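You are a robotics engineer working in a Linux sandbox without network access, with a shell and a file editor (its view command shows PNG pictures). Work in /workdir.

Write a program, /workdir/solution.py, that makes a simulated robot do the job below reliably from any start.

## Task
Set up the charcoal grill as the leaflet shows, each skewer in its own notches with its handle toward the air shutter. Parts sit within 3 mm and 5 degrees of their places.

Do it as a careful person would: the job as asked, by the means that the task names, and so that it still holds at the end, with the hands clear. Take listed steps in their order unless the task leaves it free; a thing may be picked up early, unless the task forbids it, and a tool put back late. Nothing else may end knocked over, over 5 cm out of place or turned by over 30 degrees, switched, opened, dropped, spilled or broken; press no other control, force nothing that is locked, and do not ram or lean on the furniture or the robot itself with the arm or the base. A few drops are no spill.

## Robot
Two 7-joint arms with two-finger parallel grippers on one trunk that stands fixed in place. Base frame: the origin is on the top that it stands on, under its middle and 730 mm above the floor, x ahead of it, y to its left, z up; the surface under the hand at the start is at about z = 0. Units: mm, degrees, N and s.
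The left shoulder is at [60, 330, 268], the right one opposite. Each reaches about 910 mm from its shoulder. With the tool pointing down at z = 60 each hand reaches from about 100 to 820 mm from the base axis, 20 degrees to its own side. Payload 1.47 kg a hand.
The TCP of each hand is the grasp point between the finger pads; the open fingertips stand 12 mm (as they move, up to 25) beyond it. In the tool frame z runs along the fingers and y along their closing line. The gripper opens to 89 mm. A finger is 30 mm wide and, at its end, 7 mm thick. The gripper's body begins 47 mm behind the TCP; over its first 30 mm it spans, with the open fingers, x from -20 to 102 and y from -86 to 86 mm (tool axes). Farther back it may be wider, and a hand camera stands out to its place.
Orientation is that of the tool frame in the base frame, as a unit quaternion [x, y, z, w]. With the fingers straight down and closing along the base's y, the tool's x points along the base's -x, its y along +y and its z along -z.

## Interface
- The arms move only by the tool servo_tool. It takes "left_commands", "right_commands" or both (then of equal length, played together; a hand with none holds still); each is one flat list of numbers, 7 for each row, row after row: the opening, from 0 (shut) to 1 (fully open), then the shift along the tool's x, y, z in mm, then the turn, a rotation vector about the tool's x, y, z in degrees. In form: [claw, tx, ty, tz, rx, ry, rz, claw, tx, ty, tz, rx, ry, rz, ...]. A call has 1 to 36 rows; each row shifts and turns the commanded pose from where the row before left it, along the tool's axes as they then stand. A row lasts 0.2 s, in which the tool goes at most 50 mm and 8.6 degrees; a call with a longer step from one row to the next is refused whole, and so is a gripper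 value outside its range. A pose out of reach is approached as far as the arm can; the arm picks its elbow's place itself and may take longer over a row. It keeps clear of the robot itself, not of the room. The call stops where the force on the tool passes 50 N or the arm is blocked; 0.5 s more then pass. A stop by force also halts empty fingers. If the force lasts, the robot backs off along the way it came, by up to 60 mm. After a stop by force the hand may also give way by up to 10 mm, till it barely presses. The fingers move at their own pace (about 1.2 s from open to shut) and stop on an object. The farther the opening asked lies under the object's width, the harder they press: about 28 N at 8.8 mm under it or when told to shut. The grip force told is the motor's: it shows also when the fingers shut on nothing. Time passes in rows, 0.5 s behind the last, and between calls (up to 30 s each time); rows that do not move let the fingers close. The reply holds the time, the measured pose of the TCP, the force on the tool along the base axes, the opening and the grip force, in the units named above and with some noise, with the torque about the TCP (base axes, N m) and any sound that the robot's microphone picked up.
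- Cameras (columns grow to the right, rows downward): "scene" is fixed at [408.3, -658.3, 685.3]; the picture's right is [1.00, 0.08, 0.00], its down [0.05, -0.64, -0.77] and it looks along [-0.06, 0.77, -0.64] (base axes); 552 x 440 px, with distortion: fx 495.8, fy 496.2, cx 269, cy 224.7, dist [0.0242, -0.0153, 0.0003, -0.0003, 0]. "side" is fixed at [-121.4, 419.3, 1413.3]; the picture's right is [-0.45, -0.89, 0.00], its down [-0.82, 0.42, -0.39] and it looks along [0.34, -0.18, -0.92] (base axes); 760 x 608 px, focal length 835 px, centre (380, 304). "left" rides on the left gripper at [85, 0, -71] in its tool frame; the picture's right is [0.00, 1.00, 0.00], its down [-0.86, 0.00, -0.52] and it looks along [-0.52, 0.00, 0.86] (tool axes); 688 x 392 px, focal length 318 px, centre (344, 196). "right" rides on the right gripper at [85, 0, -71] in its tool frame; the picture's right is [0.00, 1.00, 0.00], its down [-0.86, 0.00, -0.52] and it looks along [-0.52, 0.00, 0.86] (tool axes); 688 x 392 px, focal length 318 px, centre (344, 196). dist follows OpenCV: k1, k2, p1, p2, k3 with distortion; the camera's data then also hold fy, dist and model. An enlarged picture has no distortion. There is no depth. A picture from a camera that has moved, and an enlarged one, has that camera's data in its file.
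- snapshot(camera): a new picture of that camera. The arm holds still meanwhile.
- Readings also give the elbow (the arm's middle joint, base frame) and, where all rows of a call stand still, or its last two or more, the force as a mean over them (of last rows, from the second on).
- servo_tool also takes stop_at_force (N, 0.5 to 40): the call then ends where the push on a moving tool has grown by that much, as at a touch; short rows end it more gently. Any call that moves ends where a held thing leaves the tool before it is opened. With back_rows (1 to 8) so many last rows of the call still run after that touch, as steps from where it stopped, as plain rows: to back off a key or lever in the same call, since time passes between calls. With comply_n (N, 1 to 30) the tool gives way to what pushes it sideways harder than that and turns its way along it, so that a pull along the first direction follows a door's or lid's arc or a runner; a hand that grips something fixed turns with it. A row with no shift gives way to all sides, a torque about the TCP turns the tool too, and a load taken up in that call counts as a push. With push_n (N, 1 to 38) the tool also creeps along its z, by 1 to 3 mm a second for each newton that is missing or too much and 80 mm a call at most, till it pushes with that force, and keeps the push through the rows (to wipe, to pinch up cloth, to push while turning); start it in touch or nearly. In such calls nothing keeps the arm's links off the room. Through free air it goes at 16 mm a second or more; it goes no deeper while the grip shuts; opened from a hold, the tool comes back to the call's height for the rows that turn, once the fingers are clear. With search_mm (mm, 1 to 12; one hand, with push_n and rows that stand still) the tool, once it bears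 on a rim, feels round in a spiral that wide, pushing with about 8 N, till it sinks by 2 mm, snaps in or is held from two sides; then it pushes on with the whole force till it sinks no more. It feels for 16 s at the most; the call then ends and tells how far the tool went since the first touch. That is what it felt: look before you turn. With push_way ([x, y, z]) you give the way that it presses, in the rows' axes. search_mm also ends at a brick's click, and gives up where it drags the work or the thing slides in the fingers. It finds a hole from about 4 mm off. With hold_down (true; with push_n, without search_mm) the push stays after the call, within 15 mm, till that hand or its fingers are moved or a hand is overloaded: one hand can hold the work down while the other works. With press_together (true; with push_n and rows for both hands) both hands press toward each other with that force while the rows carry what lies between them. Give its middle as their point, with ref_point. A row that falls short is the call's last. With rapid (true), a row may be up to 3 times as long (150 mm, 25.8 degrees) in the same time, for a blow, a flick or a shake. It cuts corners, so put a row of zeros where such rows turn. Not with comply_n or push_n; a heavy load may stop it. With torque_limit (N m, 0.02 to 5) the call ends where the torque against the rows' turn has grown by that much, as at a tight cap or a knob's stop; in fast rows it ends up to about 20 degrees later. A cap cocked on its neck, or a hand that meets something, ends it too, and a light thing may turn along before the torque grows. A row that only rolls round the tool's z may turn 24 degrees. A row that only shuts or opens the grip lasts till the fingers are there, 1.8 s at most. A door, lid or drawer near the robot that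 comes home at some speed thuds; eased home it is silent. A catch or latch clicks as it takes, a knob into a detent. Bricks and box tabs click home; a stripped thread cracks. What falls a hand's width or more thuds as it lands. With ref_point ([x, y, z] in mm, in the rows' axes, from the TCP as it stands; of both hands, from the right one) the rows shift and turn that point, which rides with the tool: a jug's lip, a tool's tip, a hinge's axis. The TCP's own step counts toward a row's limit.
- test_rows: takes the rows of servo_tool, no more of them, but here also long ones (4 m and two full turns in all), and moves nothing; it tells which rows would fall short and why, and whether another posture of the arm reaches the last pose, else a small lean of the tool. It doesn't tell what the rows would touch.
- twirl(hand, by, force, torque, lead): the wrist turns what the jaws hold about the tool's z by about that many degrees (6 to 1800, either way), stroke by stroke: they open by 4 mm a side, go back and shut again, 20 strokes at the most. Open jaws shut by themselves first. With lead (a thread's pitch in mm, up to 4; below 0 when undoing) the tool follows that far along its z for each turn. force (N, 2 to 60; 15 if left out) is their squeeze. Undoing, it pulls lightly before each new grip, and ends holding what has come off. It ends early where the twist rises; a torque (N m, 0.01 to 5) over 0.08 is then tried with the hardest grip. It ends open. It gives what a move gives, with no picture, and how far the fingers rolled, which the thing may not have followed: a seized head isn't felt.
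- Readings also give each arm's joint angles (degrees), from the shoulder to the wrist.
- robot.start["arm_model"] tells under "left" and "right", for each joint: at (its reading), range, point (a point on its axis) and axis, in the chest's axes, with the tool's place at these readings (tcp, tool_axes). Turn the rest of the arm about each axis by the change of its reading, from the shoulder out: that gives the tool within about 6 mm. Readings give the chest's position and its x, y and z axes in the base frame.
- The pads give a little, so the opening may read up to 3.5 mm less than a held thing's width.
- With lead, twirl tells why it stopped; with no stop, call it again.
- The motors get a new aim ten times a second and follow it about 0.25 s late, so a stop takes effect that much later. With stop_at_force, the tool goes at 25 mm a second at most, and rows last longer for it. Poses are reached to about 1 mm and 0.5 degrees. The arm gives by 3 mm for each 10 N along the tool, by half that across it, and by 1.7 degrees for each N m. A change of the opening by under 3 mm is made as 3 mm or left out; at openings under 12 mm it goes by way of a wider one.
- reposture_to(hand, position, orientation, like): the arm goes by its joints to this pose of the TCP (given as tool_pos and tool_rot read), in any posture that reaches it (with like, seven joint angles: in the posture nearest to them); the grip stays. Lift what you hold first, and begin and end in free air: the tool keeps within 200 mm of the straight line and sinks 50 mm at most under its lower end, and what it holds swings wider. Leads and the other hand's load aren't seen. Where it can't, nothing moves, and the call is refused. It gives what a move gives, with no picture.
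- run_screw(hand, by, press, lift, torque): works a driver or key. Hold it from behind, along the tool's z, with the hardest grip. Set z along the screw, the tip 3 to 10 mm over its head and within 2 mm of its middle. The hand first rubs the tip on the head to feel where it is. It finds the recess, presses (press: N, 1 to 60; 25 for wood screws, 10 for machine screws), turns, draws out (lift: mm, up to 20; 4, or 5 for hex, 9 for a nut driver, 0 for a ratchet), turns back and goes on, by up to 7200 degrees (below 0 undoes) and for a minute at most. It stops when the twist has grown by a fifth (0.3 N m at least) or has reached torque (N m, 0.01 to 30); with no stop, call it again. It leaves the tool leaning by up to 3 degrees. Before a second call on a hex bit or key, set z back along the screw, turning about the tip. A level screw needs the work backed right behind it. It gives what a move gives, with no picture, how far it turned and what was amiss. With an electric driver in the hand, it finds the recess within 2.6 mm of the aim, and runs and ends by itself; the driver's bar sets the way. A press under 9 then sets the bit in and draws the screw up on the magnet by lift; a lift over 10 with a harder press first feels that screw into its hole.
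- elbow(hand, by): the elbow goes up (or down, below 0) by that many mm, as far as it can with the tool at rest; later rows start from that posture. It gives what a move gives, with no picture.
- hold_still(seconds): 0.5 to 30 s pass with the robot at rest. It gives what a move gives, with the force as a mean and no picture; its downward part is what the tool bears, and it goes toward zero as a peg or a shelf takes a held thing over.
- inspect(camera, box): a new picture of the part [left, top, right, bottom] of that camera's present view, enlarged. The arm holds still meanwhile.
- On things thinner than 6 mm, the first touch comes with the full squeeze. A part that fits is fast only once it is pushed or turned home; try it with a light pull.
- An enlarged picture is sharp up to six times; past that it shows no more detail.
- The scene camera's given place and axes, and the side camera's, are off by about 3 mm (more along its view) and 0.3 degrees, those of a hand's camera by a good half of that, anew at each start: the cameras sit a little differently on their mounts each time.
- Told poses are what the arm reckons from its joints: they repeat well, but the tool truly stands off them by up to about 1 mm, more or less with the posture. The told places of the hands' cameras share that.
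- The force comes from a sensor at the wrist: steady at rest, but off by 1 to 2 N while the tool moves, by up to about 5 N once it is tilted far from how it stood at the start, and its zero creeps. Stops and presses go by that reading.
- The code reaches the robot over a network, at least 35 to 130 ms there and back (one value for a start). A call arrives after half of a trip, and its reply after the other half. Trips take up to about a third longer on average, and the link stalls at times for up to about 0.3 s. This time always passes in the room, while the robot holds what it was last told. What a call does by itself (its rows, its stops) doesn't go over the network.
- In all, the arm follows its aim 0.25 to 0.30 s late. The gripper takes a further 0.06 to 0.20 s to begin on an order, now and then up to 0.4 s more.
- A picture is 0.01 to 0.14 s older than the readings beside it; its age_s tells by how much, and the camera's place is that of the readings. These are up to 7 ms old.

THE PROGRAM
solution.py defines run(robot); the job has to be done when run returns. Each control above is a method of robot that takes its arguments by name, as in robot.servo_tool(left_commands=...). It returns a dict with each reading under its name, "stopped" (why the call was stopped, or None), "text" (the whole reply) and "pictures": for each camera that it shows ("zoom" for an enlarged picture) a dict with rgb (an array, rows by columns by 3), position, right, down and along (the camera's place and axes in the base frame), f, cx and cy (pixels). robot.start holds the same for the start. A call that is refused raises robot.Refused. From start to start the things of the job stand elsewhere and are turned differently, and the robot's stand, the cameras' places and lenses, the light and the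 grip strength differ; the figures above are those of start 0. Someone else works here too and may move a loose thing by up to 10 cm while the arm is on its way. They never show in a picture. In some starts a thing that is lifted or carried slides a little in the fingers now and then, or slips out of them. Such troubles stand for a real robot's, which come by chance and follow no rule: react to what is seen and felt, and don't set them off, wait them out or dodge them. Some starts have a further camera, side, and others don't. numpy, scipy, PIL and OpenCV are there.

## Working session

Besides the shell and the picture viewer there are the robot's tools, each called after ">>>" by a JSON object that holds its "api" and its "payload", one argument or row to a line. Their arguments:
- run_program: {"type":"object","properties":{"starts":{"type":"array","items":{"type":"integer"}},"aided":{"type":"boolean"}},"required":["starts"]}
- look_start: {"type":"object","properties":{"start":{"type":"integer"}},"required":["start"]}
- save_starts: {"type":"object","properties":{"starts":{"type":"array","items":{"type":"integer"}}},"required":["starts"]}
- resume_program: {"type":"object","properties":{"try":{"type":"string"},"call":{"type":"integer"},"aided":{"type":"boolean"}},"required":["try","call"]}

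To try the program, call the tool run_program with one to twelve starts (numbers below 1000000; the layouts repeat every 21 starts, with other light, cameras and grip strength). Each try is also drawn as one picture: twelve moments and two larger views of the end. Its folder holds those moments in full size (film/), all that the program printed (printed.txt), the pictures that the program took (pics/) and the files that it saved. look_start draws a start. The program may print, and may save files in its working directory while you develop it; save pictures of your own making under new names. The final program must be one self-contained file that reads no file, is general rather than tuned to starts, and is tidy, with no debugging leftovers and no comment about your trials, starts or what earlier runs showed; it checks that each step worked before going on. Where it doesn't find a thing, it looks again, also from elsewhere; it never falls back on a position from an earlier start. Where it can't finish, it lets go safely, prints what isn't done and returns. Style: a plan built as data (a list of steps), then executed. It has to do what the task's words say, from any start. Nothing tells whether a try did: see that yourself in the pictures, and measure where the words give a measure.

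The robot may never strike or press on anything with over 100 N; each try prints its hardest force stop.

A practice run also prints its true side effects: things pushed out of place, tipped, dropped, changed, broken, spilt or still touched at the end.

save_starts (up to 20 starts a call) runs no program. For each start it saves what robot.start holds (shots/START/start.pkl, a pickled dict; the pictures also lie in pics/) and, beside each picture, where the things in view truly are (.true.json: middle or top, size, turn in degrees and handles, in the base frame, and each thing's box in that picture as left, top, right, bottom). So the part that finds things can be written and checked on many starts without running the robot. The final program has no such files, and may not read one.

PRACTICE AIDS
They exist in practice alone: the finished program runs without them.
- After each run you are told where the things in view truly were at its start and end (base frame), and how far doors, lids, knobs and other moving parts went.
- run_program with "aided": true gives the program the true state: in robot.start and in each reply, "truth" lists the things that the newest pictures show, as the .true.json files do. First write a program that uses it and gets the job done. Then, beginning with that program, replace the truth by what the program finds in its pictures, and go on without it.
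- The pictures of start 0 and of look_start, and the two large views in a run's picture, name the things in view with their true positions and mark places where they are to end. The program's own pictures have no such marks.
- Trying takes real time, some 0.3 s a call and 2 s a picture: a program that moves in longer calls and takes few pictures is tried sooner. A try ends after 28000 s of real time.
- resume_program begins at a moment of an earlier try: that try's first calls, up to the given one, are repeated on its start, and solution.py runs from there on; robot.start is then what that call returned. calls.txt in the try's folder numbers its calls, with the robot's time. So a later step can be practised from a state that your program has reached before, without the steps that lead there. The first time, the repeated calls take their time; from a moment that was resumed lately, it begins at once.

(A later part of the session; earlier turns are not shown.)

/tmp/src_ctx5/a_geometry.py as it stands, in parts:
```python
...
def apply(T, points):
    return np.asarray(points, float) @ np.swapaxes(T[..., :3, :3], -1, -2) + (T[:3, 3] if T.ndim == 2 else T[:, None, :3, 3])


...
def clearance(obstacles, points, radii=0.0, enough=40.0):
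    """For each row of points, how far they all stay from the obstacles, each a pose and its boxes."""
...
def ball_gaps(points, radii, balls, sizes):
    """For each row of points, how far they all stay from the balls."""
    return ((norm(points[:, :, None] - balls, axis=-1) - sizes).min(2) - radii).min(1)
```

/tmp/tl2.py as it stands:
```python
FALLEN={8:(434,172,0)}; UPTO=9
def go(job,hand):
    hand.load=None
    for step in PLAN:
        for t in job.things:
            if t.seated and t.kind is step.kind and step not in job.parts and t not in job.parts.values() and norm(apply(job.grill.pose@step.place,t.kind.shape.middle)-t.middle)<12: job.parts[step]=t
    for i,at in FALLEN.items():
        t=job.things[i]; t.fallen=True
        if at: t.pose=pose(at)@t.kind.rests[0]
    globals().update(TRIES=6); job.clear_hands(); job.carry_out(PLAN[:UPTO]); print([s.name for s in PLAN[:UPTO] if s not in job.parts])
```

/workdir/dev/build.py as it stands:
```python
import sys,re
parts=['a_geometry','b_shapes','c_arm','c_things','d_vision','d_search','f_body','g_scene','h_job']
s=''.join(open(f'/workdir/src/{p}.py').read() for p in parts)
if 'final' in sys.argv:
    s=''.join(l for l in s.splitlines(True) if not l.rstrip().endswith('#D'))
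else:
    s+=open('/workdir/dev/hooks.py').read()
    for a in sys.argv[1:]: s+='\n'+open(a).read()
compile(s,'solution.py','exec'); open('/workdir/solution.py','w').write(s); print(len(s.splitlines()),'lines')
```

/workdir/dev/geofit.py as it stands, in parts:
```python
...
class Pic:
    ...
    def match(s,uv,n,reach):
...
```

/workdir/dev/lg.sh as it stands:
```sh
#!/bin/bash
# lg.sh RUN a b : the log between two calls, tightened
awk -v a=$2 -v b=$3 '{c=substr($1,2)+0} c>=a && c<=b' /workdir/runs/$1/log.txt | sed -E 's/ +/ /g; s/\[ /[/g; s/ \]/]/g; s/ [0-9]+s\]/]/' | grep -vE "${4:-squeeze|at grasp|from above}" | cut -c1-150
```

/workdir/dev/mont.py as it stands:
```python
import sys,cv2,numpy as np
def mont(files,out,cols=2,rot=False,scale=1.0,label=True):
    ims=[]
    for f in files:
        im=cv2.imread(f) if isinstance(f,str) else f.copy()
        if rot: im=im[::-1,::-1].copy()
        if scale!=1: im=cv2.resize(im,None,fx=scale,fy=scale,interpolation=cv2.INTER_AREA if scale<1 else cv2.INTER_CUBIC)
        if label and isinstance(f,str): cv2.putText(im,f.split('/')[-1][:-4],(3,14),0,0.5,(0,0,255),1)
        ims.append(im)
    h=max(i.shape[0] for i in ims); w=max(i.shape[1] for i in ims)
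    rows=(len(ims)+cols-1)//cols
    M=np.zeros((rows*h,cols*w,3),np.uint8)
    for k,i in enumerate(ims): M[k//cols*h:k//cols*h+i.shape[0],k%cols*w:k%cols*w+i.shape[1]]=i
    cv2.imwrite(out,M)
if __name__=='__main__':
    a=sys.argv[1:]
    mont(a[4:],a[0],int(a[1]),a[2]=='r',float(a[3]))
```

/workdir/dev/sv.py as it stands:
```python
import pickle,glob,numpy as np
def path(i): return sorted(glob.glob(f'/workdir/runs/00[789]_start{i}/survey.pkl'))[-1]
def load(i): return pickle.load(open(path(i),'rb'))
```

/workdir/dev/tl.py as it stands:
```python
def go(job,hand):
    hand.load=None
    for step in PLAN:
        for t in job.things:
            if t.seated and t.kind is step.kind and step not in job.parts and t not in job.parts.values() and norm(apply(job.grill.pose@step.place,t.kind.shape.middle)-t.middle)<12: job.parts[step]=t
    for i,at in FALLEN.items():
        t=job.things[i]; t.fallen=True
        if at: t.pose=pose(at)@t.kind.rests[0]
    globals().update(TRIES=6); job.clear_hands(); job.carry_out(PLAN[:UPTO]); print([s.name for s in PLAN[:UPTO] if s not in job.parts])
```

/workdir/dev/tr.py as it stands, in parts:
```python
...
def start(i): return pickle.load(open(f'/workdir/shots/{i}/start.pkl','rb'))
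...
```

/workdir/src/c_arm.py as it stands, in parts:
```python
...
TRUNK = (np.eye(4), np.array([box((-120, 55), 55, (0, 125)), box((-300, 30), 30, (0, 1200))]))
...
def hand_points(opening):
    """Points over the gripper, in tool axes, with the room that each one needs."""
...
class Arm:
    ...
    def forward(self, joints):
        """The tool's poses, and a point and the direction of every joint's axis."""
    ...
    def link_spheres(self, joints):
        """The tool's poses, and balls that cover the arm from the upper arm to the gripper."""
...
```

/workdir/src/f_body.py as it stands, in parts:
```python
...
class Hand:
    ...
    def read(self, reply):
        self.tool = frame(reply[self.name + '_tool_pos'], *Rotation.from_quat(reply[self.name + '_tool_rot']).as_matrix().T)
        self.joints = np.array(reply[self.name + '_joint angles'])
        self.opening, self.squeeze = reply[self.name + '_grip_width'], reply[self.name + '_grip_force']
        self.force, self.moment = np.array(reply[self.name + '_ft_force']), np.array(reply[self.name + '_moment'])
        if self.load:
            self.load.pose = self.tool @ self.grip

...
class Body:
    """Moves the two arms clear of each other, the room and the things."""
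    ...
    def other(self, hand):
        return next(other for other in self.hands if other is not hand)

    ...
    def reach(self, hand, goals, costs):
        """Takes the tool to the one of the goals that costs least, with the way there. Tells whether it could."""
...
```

View /workdir/v/a.png

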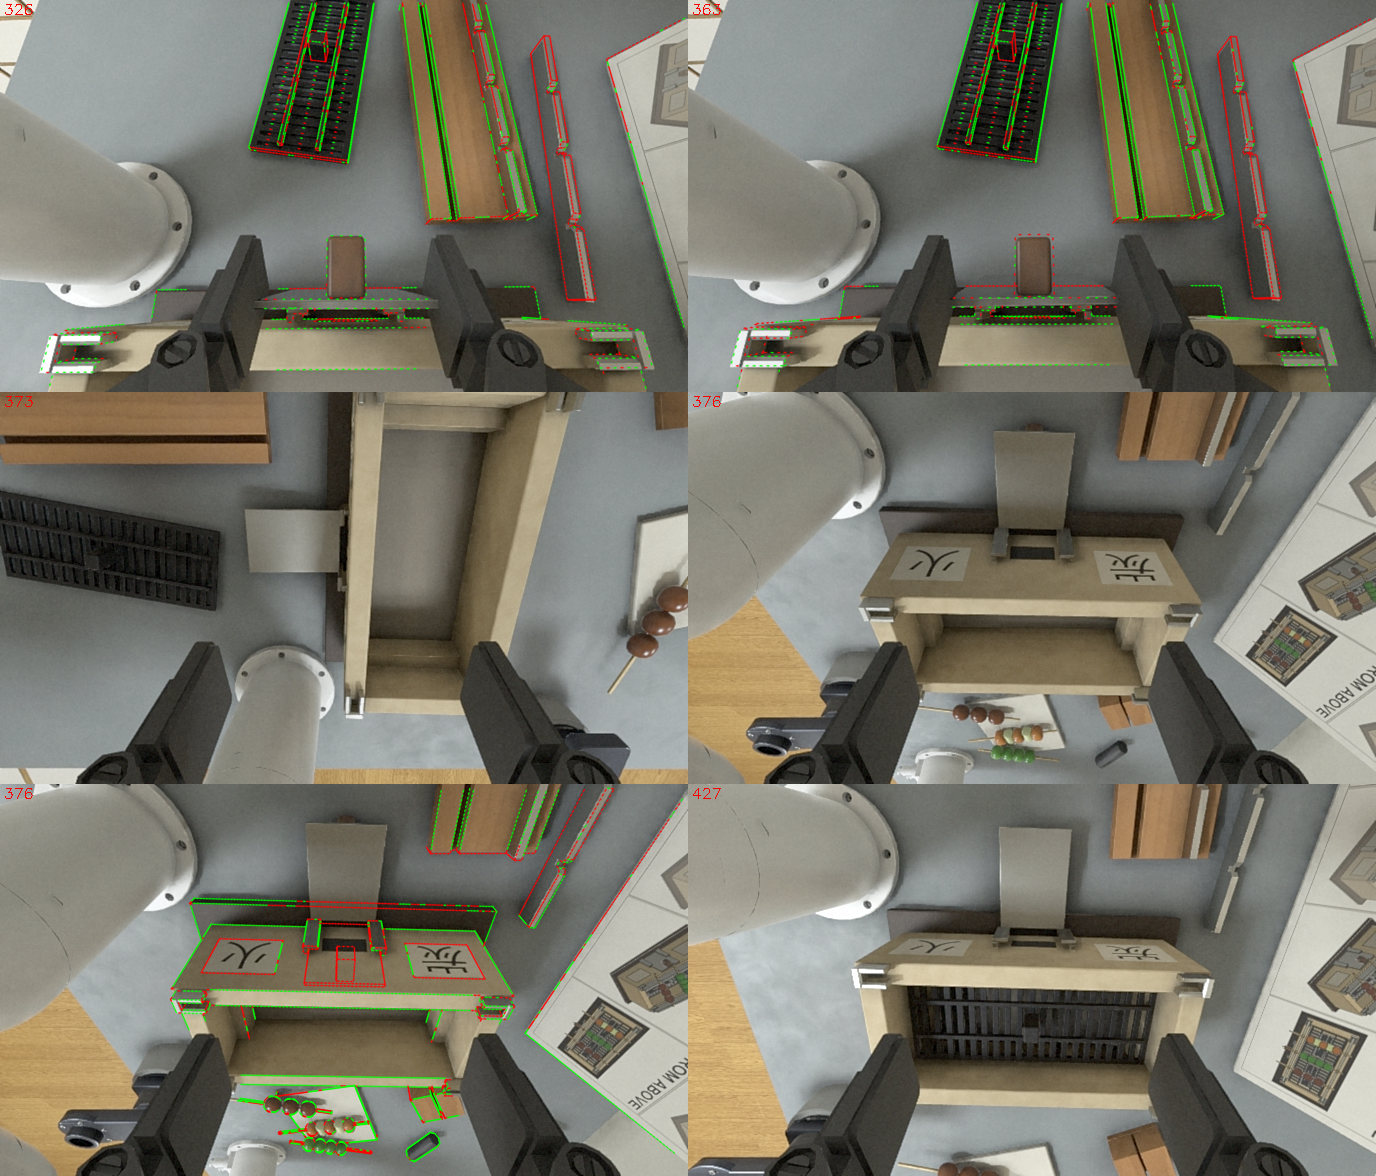

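```bash
cd /workdir; cat > dev/t_shut.py <<'EOF'
import glob,re,sys
for d in sorted(glob.glob('/workdir/runs/*')):
    n=int(d.split('/')[-1][:3])
    if n<int(sys.argv[1]): continue
    try: L=open(d+'/log.txt').read().splitlines()
    except: continue
    for i,l in enumerate(L):
        if 'leant' in l:
            out=[]
            for m in L[i-1:i+8]:
                r=re.match(r'\[(\d+) \d+s\] (entry|leant|lowered|felt|PLACED air shutter into its guides) \[([^\]]*)\](.*)',m)
                if r:
                    v=[float(x) for x in r[3].split()]
                    out.append(f"{r[2][:3]}({v[0]:.1f},{v[1]:.1f},{v[2]:.0f})"+(r[4] if r[2][0]=='P' else ''))
            print(d.split('/')[-1],L[i].split()[0][1:],' '.join(out))
EOF
python3 dev/t_shut.py 26
```

```text
032_start100 109 ent(-0.3,-0.4,-0) lea(-0.7,-1.1,0) low(0.1,0.4,17) low(0.1,0.6,17) fel(-0.0,-4.4,-10) PLA(0.2,-0.0,2) 0.26 1.0
032_start101 107 ent(-0.6,-1.5,-1) lea(0.8,-0.9,-1) low(0.8,1.0,17) low(-0.1,-0.8,-1) PLA(-0.2,-0.7,-1) 0.16 1.0
032_start103 145 ent(0.6,0.2,-0) lea(-0.7,-1.3,0) low(0.0,-0.1,-2) PLA(-0.1,0.7,0) 0.26 1.0
033_start21 182 ent(0.5,0.3,-0) lea(-0.6,-1.2,0) low(-0.2,-0.5,17) low(0.1,-0.7,17) fel(0.7,-0.8,-10) PLA(-0.4,-0.2,-0) 0.2 1.0
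034_start21 154 ent(0.5,-0.4,-0) lea(0.5,-1.4,0) low(-0.1,0.8,-1) PLA(-0.1,0.4,0) 0.23 1.0
034_start22 191 ent(0.2,-0.8,0) lea(-0.5,-1.1,1) low(0.4,1.1,-2) PLA(0.2,-0.1,-0) 0.22 1.0
035_start23 213 ent(-0.8,0.2,-0) lea(0.4,-0.8,-0) low(0.2,-0.4,-2) PLA(-0.1,0.2,1) 0.22 1.0
035_start24 193 ent(0.1,-0.1,0) lea(-0.4,-1.2,0) low(0.0,0.7,-1) PLA(0.2,-0.3,0) 0.19 1.0
035_start25 205 ent(0.0,-0.2,-1) lea(-0.1,-0.8,0) low(-0.7,0.5,17) low(-0.4,0.5,16) fel(-0.1,0.1,-8) PLA(-0.2,-0.1,-0) 0.2 1.0
041_start26 339 ent(-0.3,-0.1,0) lea(0.3,-0.1,0) low(-0.0,0.5,-2) PLA(0.1,-0.4,-0) 0.31 1.0
042_start27 192 ent(-0.0,0.2,-0) lea(-0.6,-1.0,0) low(0.2,0.3,-2) PLA(0.0,-0.8,0) 0.14 1.0
042_start28 179 ent(0.1,0.7,-0) lea(0.4,-0.9,0) low(-0.4,0.8,3) low(-0.4,0.4,-0) PLA(-0.0,-1.2,-0) 0.16 1.0
042_start29 148 ent(-0.2,0.5,1) lea(-0.1,-1.3,0) low(-0.1,0.0,-1) PLA(0.1,-2.7,-0) 0.34 1.0
042_start30 242 ent(-0.4,-0.1,-0) lea(0.5,-1.4,1) low(0.8,0.2,17) low(0.5,0.4,-2) PLA(0.0,-1.4,-0) 0.17 1.0
050_start106 117 ent(0.9,0.4,-0) lea(0.0,-1.2,1) low(-0.8,0.8,-1) PLA(0.1,-0.2,-0) 0.21 1.0
050_start107 147 ent(0.0,0.2,-0) lea(-0.1,-0.6,-0) low(-0.2,0.1,-2) PLA(-0.1,0.5,-0) 0.22 1.0
050_start133 117 ent(-1.2,-0.6,1) lea(1.1,-0.1,-1) low(0.9,0.7,-1) PLA(-0.1,-0.2,-0) 0.23 1.0
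050_start135 138 ent(-0.5,0.3,0) lea(0.7,-1.0,-0) low(0.4,-0.1,-2) PLA(0.3,-0.7,-0) 0.13 1.0
051_start108 155 ent(-0.0,0.1,-0) lea(0.1,-0.0,0) low(0.1,-0.0,18) low(-0.0,-0.0,18) fel(-0.1,1.4,-3) PLA(-0.1,-0.9,-0) 0.17 1.0
051_start109 103 ent(0.0,0.2,0) lea(0.2,-1.7,-1) low(-0.2,0.4,-2) PLA(-0.1,0.2,0) 0.2 1.0
051_start110 112 ent(-0.7,-0.1,-0) lea(0.4,-1.3,-1) low(0.2,-0.2,-1) PLA(-0.3,0.4,-0) 0.21 1.0
051_start111 199 ent(-1.1,-0.9,-1) lea(-0.5,-0.7,-1) low(-0.9,-0.4,21) low(-0.9,-0.3,21) fel(-0.7,-0.6,-5) PLA(-0.2,-0.6,0) 0.16 1.0
051_start113 165 ent(-0.1,-0.4,0) lea(-0.5,-1.4,0) low(0.0,-0.0,-2) PLA(-0.5,-0.6,-0) 0.23 1.0
051_start115 231 ent(0.9,-0.0,-0) lea(-0.9,-0.7,1) low(-0.1,0.7,-2) PLA(0.3,0.0,-0) 0.05 0.22
051_start116 160 ent(1.9,0.3,1) lea(1.1,-0.1,1) low(0.1,0.6,9) low(0.6,0.5,9) fel(-0.5,-1.2,-6) PLA(0.0,-0.3,-0) 0.12 1.0
051_start117 332 ent(0.1,-0.9,-0) lea(-0.4,1.0,1) low(-0.7,1.3,20) low(-0.6,1.4,20) fel(0.6,-7.0,-10)
051_start117 365 ent(0.1,0.1,0) lea(0.3,0.1,-0) low(-0.4,-0.5,-2) PLA(-0.5,3.5,1) 0.02 0.35
```

```bash
cd /workdir; cat > dev/t_low.py <<'EOF'
import glob,re,sys
from collections import Counter
C=Counter()
for d in sorted(glob.glob('/workdir/runs/*')):
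    n=int(d.split('/')[-1][:3])
    if n<int(sys.argv[1]): continue
    try: L=open(d+'/log.txt').read().splitlines()
    except: continue
    name=''
    for i,l in enumerate(L):
        r=re.search(r'choose (.*?) (left|right)',l)
        if r: name=r[1]
        if '] entry' in l and name!='air shutter':
            out=[]
            for m in L[i:i+7]:
                r=re.match(r'\[(\d+) \d+s\] (entry|leant|lowered|felt) \[([^\]]*)\](.*)',m)
                if r:
                    v=[float(x) for x in r[3].split()]
                    out.append(f"{r[2][:3]}({v[0]:.1f},{v[1]:.1f},{v[2]:.0f})")
            C[name,len(out)-1]+=1
            if len(out)>2: print(d.split('/')[-1],name,l.split()[0][1:],' '.join(out))
print(C)
EOF
python3 dev/t_low.py 26; grep -h "PLACED" runs/0[345]*/log.txt | awk '$NF<0.6 || $(NF-1)<0.1' | sed -E 's/ +/ /g' | cut -c1-140; grep -h "still air" runs/05*/log.txt | awk '{print $(NF-1), $NF}' | sort | uniq -c | sort -k2 | awk '{printf "%s:%s/%s ", $1,$2,$3}'
```

```text
030_start12 rail 366 ent(0.4,-0.5,-0) low(0.5,-0.4,9) low(1.0,-0.2,9) fel(1.2,0.1,1)
030_start12 rail 412 ent(-0.2,-0.1,1) low(0.1,-0.2,11) low(0.2,0.0,1)
030_start9 grate 300 ent(0.6,-0.1,0) low(0.2,-1.2,5) low(0.3,-0.8,4) fel(-0.5,-0.4,2)
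032_start100 rail 327 ent(0.0,0.5,1) low(-0.0,0.3,9) low(0.1,-0.0,9) fel(-1.9,-0.3,-0)
032_start100 rail 382 ent(0.1,-0.2,0) low(0.3,-0.5,9) low(0.3,-0.5,8) fel(1.5,-0.1,0)
032_start101 rail 313 ent(-0.1,0.7,-0) low(-0.7,-0.5,3) low(0.3,-0.4,3) fel(2.4,-0.3,-3)
032_start101 chicken skewer 454 ent(-0.8,0.1,-0) low(0.3,0.7,10) low(-0.1,-0.5,2)
032_start101 pepper skewer 547 ent(0.3,-0.0,-1) low(0.4,-0.2,6) low(0.2,-0.2,5)
032_start103 rail 354 ent(-0.1,0.3,-0) low(-0.2,0.5,12) low(-0.6,0.5,12) fel(-2.3,-0.2,-1)
034_start21 rail 772 ent(-0.0,0.2,0) low(0.5,0.5,7) low(-0.0,0.4,4) fel(2.4,0.5,-1)
034_start22 rail 630 ent(-0.8,0.7,-0) low(0.7,-0.3,5) low(0.1,-0.2,5) fel(2.8,-0.0,5) fel(-2.2,3.1,-0)
034_start22 rail 786 ent(0.4,0.5,-0) low(-0.3,0.1,6) low(-0.2,-0.1,6) fel(-0.2,-5.7,1)
034_start22 pepper skewer 1075 ent(0.6,-0.2,-0) low(-0.1,0.4,5) low(-0.1,0.3,0)
035_start24 grate 301 ent(-0.0,-0.5,0) low(-0.2,-0.2,30) low(-0.1,-0.3,28) fel(0.8,1.9,16) fel(1.2,3.1,0)
036_start23 charcoal stick 687 ent(0.3,0.3,-0) low(0.3,-0.2,7) low(0.3,-0.3,6)
036_start23 charcoal stick 721 ent(0.1,0.8,-0) low(0.3,0.1,6) low(0.4,-0.1,5)
042_start27 grate 359 ent(-0.3,0.6,-0) low(0.7,0.4,6) low(0.5,0.1,7) fel(-1.5,-1.1,6) fel(-0.7,-1.7,6)
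042_start27 rail 1504 ent(0.1,0.3,-1) low(-0.1,-0.0,7) low(-0.2,-0.1,7) fel(-1.5,-0.5,1)
042_start28 rail 785 ent(0.4,0.2,-0) low(0.0,-0.5,6) low(-0.1,-0.3,6) fel(-1.8,-0.2,0)
042_start29 rail 618 ent(0.0,0.3,0) low(0.3,-0.2,9) low(0.5,-0.2,-0)
045_start29 rail 792 ent(0.6,-0.2,0) low(0.5,0.1,8) low(0.2,0.0,7) fel(-1.1,-0.2,-0)
050_start106 rail 325 ent(0.0,0.0,0) low(0.1,0.5,9) low(0.5,-0.2,6) fel(1.4,0.3,1)
050_start106 rail 370 ent(0.5,-0.3,0) low(0.6,0.1,9) low(0.1,-0.1,7) fel(-1.6,0.2,-1)
050_start107 rail 396 ent(-0.0,-0.2,-0) low(-0.0,-0.6,8) low(0.4,0.3,5) fel(2.5,0.2,-1)
050_start107 rail 444 ent(-0.6,-0.4,1) low(-1.2,-0.0,6) low(-0.4,-0.0,6) fel(-2.9,-0.2,-1)
050_start133 rail 396 ent(-0.2,0.1,-0) low(0.1,0.1,6) low(-0.5,-0.2,4) fel(-0.8,0.4,-2)
051_start108 rail 432 ent(-0.2,0.3,0) low(-0.7,0.1,9) low(-0.5,0.1,8) fel(-0.9,0.6,-0)
051_start108 chicken skewer 479 ent(-0.0,0.1,0) low(-0.3,0.6,5) low(0.2,-0.1,-0)
051_start109 rail 362 ent(-0.2,0.0,0) low(-0.3,0.1,9) low(-0.1,0.1,8) fel(1.7,0.3,0)
051_start109 rail 406 ent(-0.3,0.1,0) low(-0.1,0.1,10) low(-0.2,0.1,9) fel(-1.8,0.1,1)
051_start110 rail 375 ent(-0.7,0.2,0) low(0.6,0.3,8) low(0.1,0.3,7) fel(-1.3,0.0,-1)
051_start111 rail 424 ent(0.4,0.2,-1) low(0.2,0.3,6) low(-0.1,0.4,6) fel(1.8,0.1,-1)
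051_start111 rail 472 ent(0.6,0.3,-0) low(-0.1,0.2,9) low(-0.3,0.3,7) fel(-0.2,0.3,1)
051_start113 rail 416 ent(-0.9,-0.2,-1) low(-0.3,-0.5,7) low(-0.1,0.3,6) fel(-2.1,0.2,-1)
051_start113 rail 461 ent(-0.3,-0.1,-1) low(-0.4,-0.2,10) low(-0.5,-0.5,3) fel(-1.3,0.2,1)
051_start115 rail 507 ent(-0.3,0.4,0) low(-0.3,0.2,8) low(-0.0,-0.1,7) fel(1.5,0.6,-1)
051_start115 rail 556 ent(-0.1,-0.4,0) low(-0.7,-0.8,5) low(-0.7,-0.5,5) fel(-2.6,-0.4,-0)
051_start116 rail 404 ent(0.2,-0.3,0) low(-0.3,-0.5,8) low(0.0,-0.0,6) fel(-2.2,-0.1,0)
051_start117 rail 633 ent(0.1,-0.1,-0) low(-0.6,-0.2,5) low(-0.3,-0.2,1)
051_start117 rail 685 ent(0.6,0.1,-0) low(-0.1,0.3,9) low(-0.8,0.5,8) fel(-1.7,0.1,2)
Counter({('charcoal stick', 1): 52, ('rail', 3): 27, ('grate', 1): 24, ('pepper skewer', 1): 19, ('meatball skewer', 1): 19, ('chicken skewer', 1): 18, ('rail', 1): 16, ('rail', 2): 3, ('chicken skewer', 2): 2, ('pepper skewer', 2): 2, ('grate', 4): 2, ('charcoal stick', 2): 2, ('grate', 3): 1, ('rail', 4): 1})
[242 456s] PLACED air shutter into its guides [ 0.28 0.01 -0.2 0. 0.14 0. ] 0.05 0.22
[376 708s] PLACED air shutter into its guides [-0.49 3.51 0.92 -0.3 -0.17 0.33] 0.02 0.35
2:0.01/0.35 1:0.02/0.2 3:0.02/0.39 1:0.03/0.03 1:0.04/0.03 1:0.04/0.85 1:0.04/1.0 2:0.07/0.35 1:0.07/0.4 1:0.08/0.95 2:0.08/1.0 1:0.09/0.95 2:0.09/1.0 1:0.1/0.59 1:0.1/1.0 7:0.11/1.0 1:0.12/0.85 1:0.12/0.9 1:0.12/1.0 3:0.13/1.0 1:0.14/0.88 3:0.14/1.0 1:0.15/0.61 1:0.15/0.76 1:0.15/0.8 1:0.15/1.0 1:0.16/0.76 1:0.16/0.95 1:0.16/0.96 5:0.16/1.0 7:0.17/1.0 1:0.18/0.25 1:0.18/0.93 2:0.18/0.95 9:0.18/1.0 1:0.19/0.3 2:0.19/1.0 4:0.2/1.0 1:0.21/0.9 3:0.21/1.0 1:0.22/0.85 1:0.22/0.95 1:0.22/1.0 3:0.23/1.0 3:0.24/1.0 2:0.25/1.0 1:0.27/1.0 2:0.28/1.0 1:0.3/0.9 1:0.31/1.0 1:0.33/1.0 1:0.36/1.0 1:0.42/1.0 
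```

```bash
cd /workdir; dev/lg.sh 051_start115 60 245 'squeeze|seen grill' | cut -c1-125; dev/lg.sh 051_start111 60 150 'squeeze|seen grill' | cut -c1-125
```

```text
[84] seen air shutter [555.4 -74.8 1.3] 153.7 up [-0. 0.96 0.29] 0.37
[84] choose air shutter right 2 0 cost 5.1 pick [0.5 2.] put [0.6 0.6]
[87] from above [1.1 -0.14 0.22 -0.27 -0.15 -0.01]
[91] before grasp [-0.34 -0.03 -0.71 -0.44 -0.04 0.12] 0.29
[93] at grasp [-0.71 -0.07 0.68 -0.01 0.39 -0.22] [1.3 -0.1 -0.7]
[99] in hand [0.43 0.42 0.16] [-0.8 0.7 0.39] 0.27 0.28 [1.2 -0.2 -1.7]
[101] refused
[104] in hand [0.22 0.21 0.25] [-0.8 0.7 0.39] 0.23 0.34 [0.1 -0.3 -1.7]
[104] grill [0.2 -1.04 0.05 0. 0. 0.24] 0.27
[105] TROUBLE the right arm falls short
[112] laid [0.82 -0.53 0.01 -0.13 -0.13 -0.04]
[136] seen air shutter [384. 269.9 2.1] 59.6 up [-0. 0.96 0.29] 0.24
[136] choose air shutter right 1 0 cost 3.7 pick [0.1 2.1] put [1.6 1.6]
[147] from above [-0.07 -0.06 -0.44 -0.25 0.13 -0.01]
[151] before grasp [0.07 -0.32 -0.27 -0.24 0. -0.03] 0.13
[153] at grasp [0.37 -0.27 0.1 0.07 0.13 0.06] [0.1 0.2 0.]
[159] in hand [0.21 0.11 0.07] [0.37 -0.12 0.24] 0.18 0.18 [0.2 0.2 -1.6]
[162] refused
[165] in hand [-0.05 -0.2 -0.06] [0.37 -0.12 0.24] 0.32 0.33 [-0.2 0. -1.5]
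[165] grill [0. -0.57 0.01 0.01 0. 0.26] 0.25
[166] TROUBLE the right arm falls short
[173] laid [0.3 0.25 -0.19 -0.23 0.07 0.06]
[196] seen air shutter [396.8 286.1 2.] 30.2 up [-0.01 0.95 0.3] 0.26
[196] choose air shutter right 0 0 cost 4.8 pick [0.1 2.3] put [2.5 2.5]
[206] from above [0.2 -0.2 0.37 0. -0.01 0.03]
[210] before grasp [0.03 -0.16 0.02 0. -0.01 0.27] 0.2
[215] at grasp [-0.22 0.79 -0.37 -0.07 0.06 0.06] [-0.8 0.5 0.2]
[221] in hand [-0.12 -0.31 -0.] [-0.1 -0.44 0.08] 0.13 0.16 [-0.8 0.4 -1.3]
[223] refused
[226] in hand [-0.11 -0.35 0.21] [-0.1 -0.44 0.08] 0.21 0.24 [0.1 0.2 -1.6]
[226] grill [0.73 -1.53 -0.05 0.01 0. 0.28] 0.2
[229] in hand [-0.23 -0.4 -0.06] [-0.1 -0.44 0.08] 0.22 0.22 [-0.2 0.2 -1.4]
[229] grill [0.04 0.52 0.13 -0.06 -0. 0.04] 0.2
[230] entry [0.87 -0.03 -0.4 -0.07 -0.25 0.02] [-0.1 0.1 -1.7] [0.01 0.01 0.]
[231] leant [-0.86 -0.69 0.65 -0.04 0.37 -0.15] [-0.8 0.2 -1.7] [0. 0.11 -0.02]
[232] lowered [-0.08 0.74 -1.69 -0.06 -0.19 -0.29] [-2.5 0.9 -0.8] [-0.01 0.05 -0.04]
[242] PLACED air shutter into its guides [0.28 0.01 -0.2 0. 0.14 0.] 0.05 0.22
[82] seen air shutter [225.1 -271.6 1.9] 140.6 up [-0. 0.96 0.3] 0.46
[82] choose air shutter right 32 0 cost 21.4 pick [10. 10.2] put [0.5 0.5]
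[82] stage left 45 [602. 9.89 1.4] 20.72
[89] refused
[92] from above [0.2 -0.03 0.64 0.01 -0.26 0.06]
[94] TROUBLE the left arm falls short
[117] seen air shutter [225.7 -271. 2.1] 140.5 up [-0.01 0.95 0.3] 0.47
[117] choose air shutter right 32 0 cost 21.1 pick [11. 10.2] put [0.5 0.5]
[117] stage right 52 [501.89 -294. 1.4] 20.96
[120] from above [-0.44 0.04 -0.55 0.17 0.14 0.04]
[124] before grasp [0.18 -0.31 -0.36 0. -0.03 0.22] 0.48
[127] at grasp [-0.12 0.24 -0.05 -0.15 0.22 -0.18] [-0.2 0.3 0.1]
[133] in hand [0.28 0.13 0.03] [-0.08 -0.16 0.22] 0.26 0.26 [-0.3 0.4 -1.2]
[140] laid [-0.31 6.12 2.47 -0.1 -0.04 -0.12]
```

```bash
cd /workdir; cat dev/rs.sh dev/res.py; grep -n "refus" -i runs/051_start115/calls.txt | head -3; sed -n 118,128p runs/051_start115/calls.txt | cut -c1-200; awk '$1>=100 && $1<=105' runs/051_start115/replies.txt | sed -E 's/left_tool_pos.*left_elbow[^|]*\|//; s/right_ft_force.*right_grip_force[^|]*\|//; s/chest.*//' | cut -c1-420
```

```text
#!/bin/bash
# rs.sh RUN CALL 'FALLEN dict' UPTO
(echo "FALLEN=$3; UPTO=$4"; cat /workdir/dev/tl.py) > /tmp/tl2.py; python3 /workdir/dev/res.py $1 $2 /tmp/tl2.py
"""res.py RUN CALL TAIL : dev solution that restores the state kept at CALL and runs go(job) of TAIL"""
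import sys,pickle,base64,subprocess,re
run,call,tail=sys.argv[1],int(sys.argv[2]),sys.argv[3]
f=open(f'/workdir/runs/{run}/kept.pkl','rb'); K=[]
while True:
    try: K.append(pickle.load(f))
    except EOFError: break
e=[k for k in K if k['call']<=call][-1]; print('call',e['call'])
st=pickle.load(open(f"/workdir/shots/{int(run.split('start')[1])%21}/start.pkl",'rb'))
e['arm_model']=st['arm_model']; e['cal']={k['hand']:(k['mount'],k['table']) for k in K if k['table'] is not None}
blob=base64.b64encode(pickle.dumps(e)).decode()
open('/tmp/tail.py','w').write(f'''
import base64
E=pickle.loads(base64.b64decode("{blob}"))
def _run(robot):
    class R:
        start={{**robot.hold_still(seconds=0.5),'arm_model':E['arm_model']}}
        def __getattr__(s,n): return getattr(robot,n)
    job=Job(R()); b=job.body; KIND={{n:k for n,k,*_ in SCENE}}; STATE['calls']=E['call']+1; STATE['base']=E['call']
    job.things+=[Thing(t[0],KIND[t[0]],*t[1:]) for t in E['things']]
    job.eyes.low,job.eyes.high=E.get('bounds',(np.array([20,-500]),np.array([730,790]))); b.keep_off=[LOW_AIR]; b.walls=surroundings(job.eyes.low[1]-10,job.eyes.high[1]+10,{717 if int(run.split("start")[1])%21 in (7,9) else 767})
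    for h in b.hands:
        h.mount,h.table_colour=E['cal'][h.name]
        if h.name==E['hand'] and E['load'] is not None:
            h.load=job.things[E['load']]; h.grip=h.taken=inv(h.tool)@h.load.pose; h.asked=0
            h.grasp=min(h.load.kind.grasps,key=lambda g:norm(offset(inv(g.tool),h.grip)))
    go(job,next(h for h in b.hands if h.name==E['hand']))
'''+open(tail).read())
subprocess.run(['python3','/workdir/dev/build.py','/tmp/tail.py'])
118 234.8 s reposture_to
119 237.3 s reposture_to
120 239.0 s reposture_to
121 240.5 s reposture_to
122 242.0 s reposture_to
123 244.3 s reposture_to
124 246.6 s reposture_to
125 248.9 s reposture_to
126 250.1 s hold_still
127 250.2 s snapshot
128 253.0 s reposture_to
100 servo_tool {'right_commands': (12, [0.0, -2.33, -0.04, -9.3, 0.0, -0.0, 0.0])} clock: 196.7 |  right_tool_pos: [592.1, 0.4, 186.0] | right_tool_rot: [0.843, 0.524, -0.105, 0.063] |  right_joint angles: [32.9, 48.3, 3.2, 51.5, -8.8, 92.7, -27.8] | right_elbow: [270.9, -189.9, 424.1] | right joints allow a turn about the tool's z of: [220.0, -150.0] | 
101 reposture_to {'hand': 'right'} clock: 199.8 |  right_tool_pos: [179.7, 263.3, 397.3] | right_tool_rot: [0.132, 0.863, 0.072, -0.483] |  right_joint angles: [58.1, 31.9, -0.5, 62.6, 57.0, 100.5, -101.8] | right_elbow: [166.1, -161.0, 489.0] | 
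102 servo_tool {'right_commands': (14, [0.0, -9.09, 1.76, 5.13, -0.02, 0.11, -0.05])} clock: 202.6 |  right_tool_pos: [183.4, 268.8, 292.5] | right_tool_rot: [0.129, 0.862, 0.075, -0.484] |  right_joint angles: [58.2, 33.6, 0.6, 75.1, 55.7, 91.5, -113.4] | right_elbow: [168.1, -155.0, 483.2] | right hand out of reach, approached as far as the arm can: row 11 (row 11: the arm would meet the other arm; short by 11.0 mm
103 hold_still {'seconds': 0.7} clock: 203.8 |  right_tool_pos: [183.5, 268.8, 292.8] | right_tool_rot: [0.13, 0.862, 0.075, -0.484] |  right_joint angles: [58.2, 33.6, 0.6, 75.1, 55.7, 91.6, -113.4] | right_elbow: [168.1, -155.0, 483.2] | 
105 servo_tool {'right_commands': (28, [0.0, -4.08, -0.27, 2.58, 0.01, -0.01, -0.0]), 'stop_at_force': 8} clock: 204.9 |  right_tool_pos: [183.5, 268.8, 292.8] | right_tool_rot: [0.13, 0.862, 0.075, -0.484] |  right_joint angles: [58.2, 33.6, 0.6, 75.1, 55.7, 91.6, -113.4] | right_elbow: [168.1, -155.0, 483.2] | right hand out of reach, approached as far as the arm can: row 1 (row 1: the arm would meet the other arm;
```

```bash
cd /workdir; cat > dev/t_meet.py <<'EOF'
from lib import *
import glob,re
class Fake:
    class Refused(Exception): pass
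    def __init__(s,d): s.start=d
d=pickle.load(open('shots/0/start.pkl','rb')); b=Body(Fake(d))
def parse(l,n): return np.array(eval(re.search(n+r'_joint angles: (\[[^\]]*\])',l)[1]))
rows=[]
for f in sorted(glob.glob('runs/0[345]*/replies.txt')):
    if int(f[5:8])<30: continue
    for l in open(f):
        if 'servo_tool' not in l[:20]: continue
        m=re.search(r'(left|right) hand out of reach.*?\(row \d+: ([^;)]*)',l)
        n='left' if 'left_commands' in l[:45] else 'right'
        if not m and np.random.rand()>.25: continue
        h=b.hands[n=='right']; o=b.other(h); q,oq=parse(l,n),parse(l,o.name)
        T,balls,sz=h.arm.link_spheres(q); P,r=hand_points(40); P=apply(T,P); _,ob,_=o.arm.link_spheres(oq)
        g=[clearance([o.arm.column],P,r,200.)[0],clearance([o.arm.column],balls,sz,200.)[0],ball_gaps(P[:,::5],10,ob[0],sz)[0],ball_gaps(balls,sz,ob[0],sz)[0],
           clearance([h.arm.column],P,r,200.)[0],clearance([TRUNK],P,r,200.)[0],clearance([TRUNK],balls,sz,200.)[0]]
        rows.append((f.split('/')[1],l.split()[0],n,m[2] if m else '',np.round(g),T[0][:3,3].round(),q.round()))
for r in rows:
    if r[3]: print(*r)
ok=[r for r in rows if not r[3]]
for k in range(7):
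    print(k,[(int(r[4][k]),r[0][4:]+':'+r[1]) for r in sorted(ok,key=lambda r:r[4][k])[:6]])
EOF
dev/py dev/t_meet.py
```

```text
032_start100 132 right the arm would meet the other arm [ 61. 116.  58.  73. 200. 184.  72.] [209. 183. 255.] [54. 18. 20. 90.  0. 80. 44.]
038_start24 414 right the arm would meet the other arm [ 75. 105. 102. 111. 200. 200.  42.] [272. 306. 212.] [ 61.  46.  20.  54. -14.  81.  -8.]
042_start27 83 left the arm would meet the other arm [ 49.  93.  98. 139. 200. 200.  77.] [ 260. -237.  186.] [ 54.  29.  22.  87. -12.  66. -50.]
042_start27 87 left the arm would meet the other arm [ 48.  91.  98. 138. 200. 200.  76.] [ 259. -238.  184.] [ 54.  29.  22.  87. -12.  66. -50.]
042_start27 1600 right the arm would meet the other arm [ 50. 118.  91. 120. 200. 200.  38.] [200. 313. 242.] [65. 55.  8. 36. 22. 98. 73.]
042_start27 1603 right the arm would meet the other arm [ 45. 102. 101. 119. 200. 200.  38.] [195. 314. 190.] [65. 51.  7. 50. 22. 88. 69.]
042_start30 752 left the arm would meet the other arm [ 36.  69. 106. 115. 200. 158.  70.] [ 202. -223.  207.] [  56.   28.   21.   84.   -3.   76. -132.]
049_start9 154 left the arm would meet the other arm [ 41.  77. 106. 118. 200. 159.  71.] [ 207. -221.  216.] [  57.   27.   20.   84.   -2.   77. -132.]
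051_start111 90 left the arm would meet the other arm [ 53.  95. 101. 141. 200. 200.  81.] [ 262. -235.  184.] [ 52.  29.  24.  87. -13.  66. -49.]
051_start111 94 left the arm would meet the other arm [ 52.  94. 101. 140. 200. 200.  81.] [ 261. -236.  182.] [ 52.  29.  24.  88. -13.  66. -49.]
051_start115 102 right the arm would meet the other arm [ 36. 160.  97. 195. 200. 200.  76.] [184. 269. 293.] [  58.   34.    1.   75.   56.   92. -113.]
051_start115 105 right the arm would meet the other arm [ 36. 160.  97. 195. 200. 200.  76.] [184. 269. 293.] [  58.   34.    1.   75.   56.   92. -113.]
051_start115 163 right the arm would meet the other arm [ 35. 150.  99. 181. 200. 200.  71.] [180. 265. 291.] [  60.   30.    1.   76.   48.   88. -110.]
051_start115 166 right the arm would meet the other arm [ 35. 150.  99. 181. 200. 200.  71.] [180. 265. 291.] [  60.   30.    1.   76.   48.   88. -110.]
051_start115 224 right the arm would meet the other arm [ 40. 132.  75. 169. 200. 200.  92.] [186. 264. 254.] [  49.   31.   20.   81.   32.   77. -101.]
0 [(8, 'start27:412'), (9, 'start27:414'), (9, 'start27:416'), (9, 'start27:419'), (9, 'start27:420'), (12, 'start30:647')]
1 [(3, 'start11:142'), (10, 'start11:143'), (17, 'start11:244'), (18, 'start116:162'), (20, 'start116:158'), (20, 'start116:159')]
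2 [(89, 'start133:468'), (91, 'start23:368'), (91, 'start115:227'), (97, 'start111:205'), (98, 'start27:88'), (101, 'start116:678')]
3 [(73, 'start11:143'), (74, 'start100:553'), (77, 'start27:416'), (78, 'start27:414'), (79, 'start27:412'), (81, 'start11:244')]
4 [(10, 'start28:896'), (11, 'start28:894'), (12, 'start27:1659'), (12, 'start28:897'), (12, 'start28:899'), (14, 'start100:418')]
5 [(9, 'start22:892'), (10, 'start103:536'), (10, 'start103:539'), (10, 'start103:544'), (13, 'start27:1851'), (16, 'start115:652')]
6 [(2, 'start117:732'), (10, 'start9:251'), (12, 'start9:250'), (12, 'start111:561'), (13, 'start23:686'), (13, 'start23:688')]
```

```bash
cd /workdir; cat > dev/t_meet2.py <<'EOF'
from lib import *
import glob,re
class Fake:
    class Refused(Exception): pass
    def __init__(s,d): s.start=d
d=pickle.load(open('shots/0/start.pkl','rb')); b=Body(Fake(d))
def parse(l,n): return np.array(eval(re.search(n+r'_joint angles: (\[[^\]]*\])',l)[1]))
rows=[]
for f in sorted(glob.glob('runs/0[345]*/replies.txt')):
    if int(f[5:8])<30: continue
    for l in open(f):
        if 'servo_tool' not in l[:20]: continue
        m=re.search(r'(left|right) hand out of reach.*?\(row \d+: ([^;)]*)',l)
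        n='left' if 'left_commands' in l[:45] else 'right'
        h=b.hands[n=='right']; o=b.other(h); q,oq=parse(l,n),parse(l,o.name)
        pos=np.array(eval(re.search(n+r'_tool_pos: (\[[^\]]*\])',l)[1]))
        if norm(pos-o.arm.shoulder)>380: continue
        w=float(re.search(n+r'_grip_width: ([-\d.]*)',l)[1])
        T,balls,sz=h.arm.link_spheres(q); P,r=hand_points(round(max(w,0))); P=apply(T,P)[0]; _,pts,axes=o.arm.forward(oq)
        rows.append((f.split('/')[1][4:]+':'+l.split()[0],bool(m),P,balls[0],sz,pts[0,1],axes[0,1],o.name,oq))
pickle.dump(rows,open('/tmp/meet.pkl','wb'))
print(len(rows), b.hands[0].arm.points[:4], b.hands[0].arm.axes[:2], b.hands[1].arm.points[:4], b.hands[1].arm.axes[:2])
for r in rows:
    if r[1]: print(r[0],r[7],r[8][:2],r[6].round(2),[int((norm(r[2]-r[5]-s*r[6],axis=1)).min()) for s in (-80,-40,0,40,80)],[int((norm(r[3]-r[5]-s*r[6],axis=1)-r[4]).min()) for s in (-80,0,80)])
for s in (-80,-40,0,40,80):
    print(s,sorted((int((norm(r[2]-r[5]-s*r[6],axis=1)).min()),r[0]) for r in rows if not r[1])[:6])
EOF
dev/py dev/t_meet2.py
```

```text
1180 [[ 60.  330.  268. ]
 [ 60.  330.  268. ]
 [ -0.4 440.5 532.6]
 [ 38.5 412.  553.4]] [[ 0.    0.   -1.  ]
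 [ 0.88  0.48  0.  ]] [[  60.  -330.   268. ]
 [  60.  -330.   268. ]
 [  -2.9 -441.4  531.6]
 [  35.8 -413.   552.9]] [[ 0.    0.    1.  ]
 [-0.87  0.49  0.  ]]
start100:132 left [-50.  -25.1] [-0.77  0.64  0.  ] [64, 102, 138, 175, 214] [156, 216, 285]
start24:414 left [-103.5   30. ] [-0.97 -0.23  0.  ] [56, 88, 125, 163, 202] [128, 189, 259]
start27:83 right [-103.7   30.1] [ 0.97 -0.24  0.  ] [195, 157, 118, 82, 51] [247, 184, 135]
start27:87 right [-103.7   30.1] [ 0.97 -0.24  0.  ] [194, 155, 117, 81, 50] [246, 182, 132]
start27:1600 left [-105.4   29.5] [-0.96 -0.27  0.  ] [59, 87, 121, 158, 195] [143, 203, 271]
start27:1603 left [-105.4   29.5] [-0.96 -0.27  0.  ] [56, 90, 128, 165, 203] [110, 177, 251]
start30:752 right [-103.3   30.3] [ 0.97 -0.23  0.  ] [180, 142, 106, 74, 53] [225, 167, 126]
start9:154 right [-101.3   29.8] [ 0.98 -0.2   0.  ] [186, 148, 112, 78, 55] [234, 175, 133]
start111:90 right [-103.2   29.8] [ 0.97 -0.23  0.  ] [200, 161, 123, 86, 54] [250, 187, 136]
start111:94 right [-103.2   29.8] [ 0.97 -0.23  0.  ] [199, 160, 121, 85, 53] [249, 185, 134]
start115:102 left [-103.   30.] [-0.97 -0.22  0.  ] [55, 81, 115, 151, 182] [196, 252, 316]
start115:105 left [-103.   30.] [-0.97 -0.22  0.  ] [55, 81, 114, 151, 182] [196, 252, 316]
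start115:163 left [-103.6   30. ] [-0.97 -0.24  0.  ] [54, 78, 111, 147, 180] [193, 244, 306]
start115:166 left [-103.6   30. ] [-0.97 -0.24  0.  ] [54, 78, 111, 147, 179] [193, 244, 306]
start115:224 left [-103.6   29.8] [-0.97 -0.24  0.  ] [58, 85, 118, 152, 183] [174, 225, 288]
-80 [(45, 'start23:683'), (45, 'start23:686'), (45, 'start23:689'), (46, 'start23:687'), (46, 'start23:688'), (46, 'start23:714')]
-40 [(69, 'start133:458'), (69, 'start133:461'), (70, 'start133:462'), (70, 'start133:463'), (70, 'start133:464'), (72, 'start115:663')]
0 [(92, 'start27:419'), (92, 'start27:420'), (94, 'start30:648'), (94, 'start30:653'), (94, 'start30:654'), (95, 'start30:643')]
40 [(81, 'start27:86'), (81, 'start27:88'), (85, 'start111:93'), (85, 'start111:95'), (93, 'start117:732'), (94, 'start117:720')]
80 [(50, 'start27:86'), (50, 'start27:88'), (53, 'start111:95'), (54, 'start111:93'), (68, 'start27:90'), (69, 'start111:96')]
```

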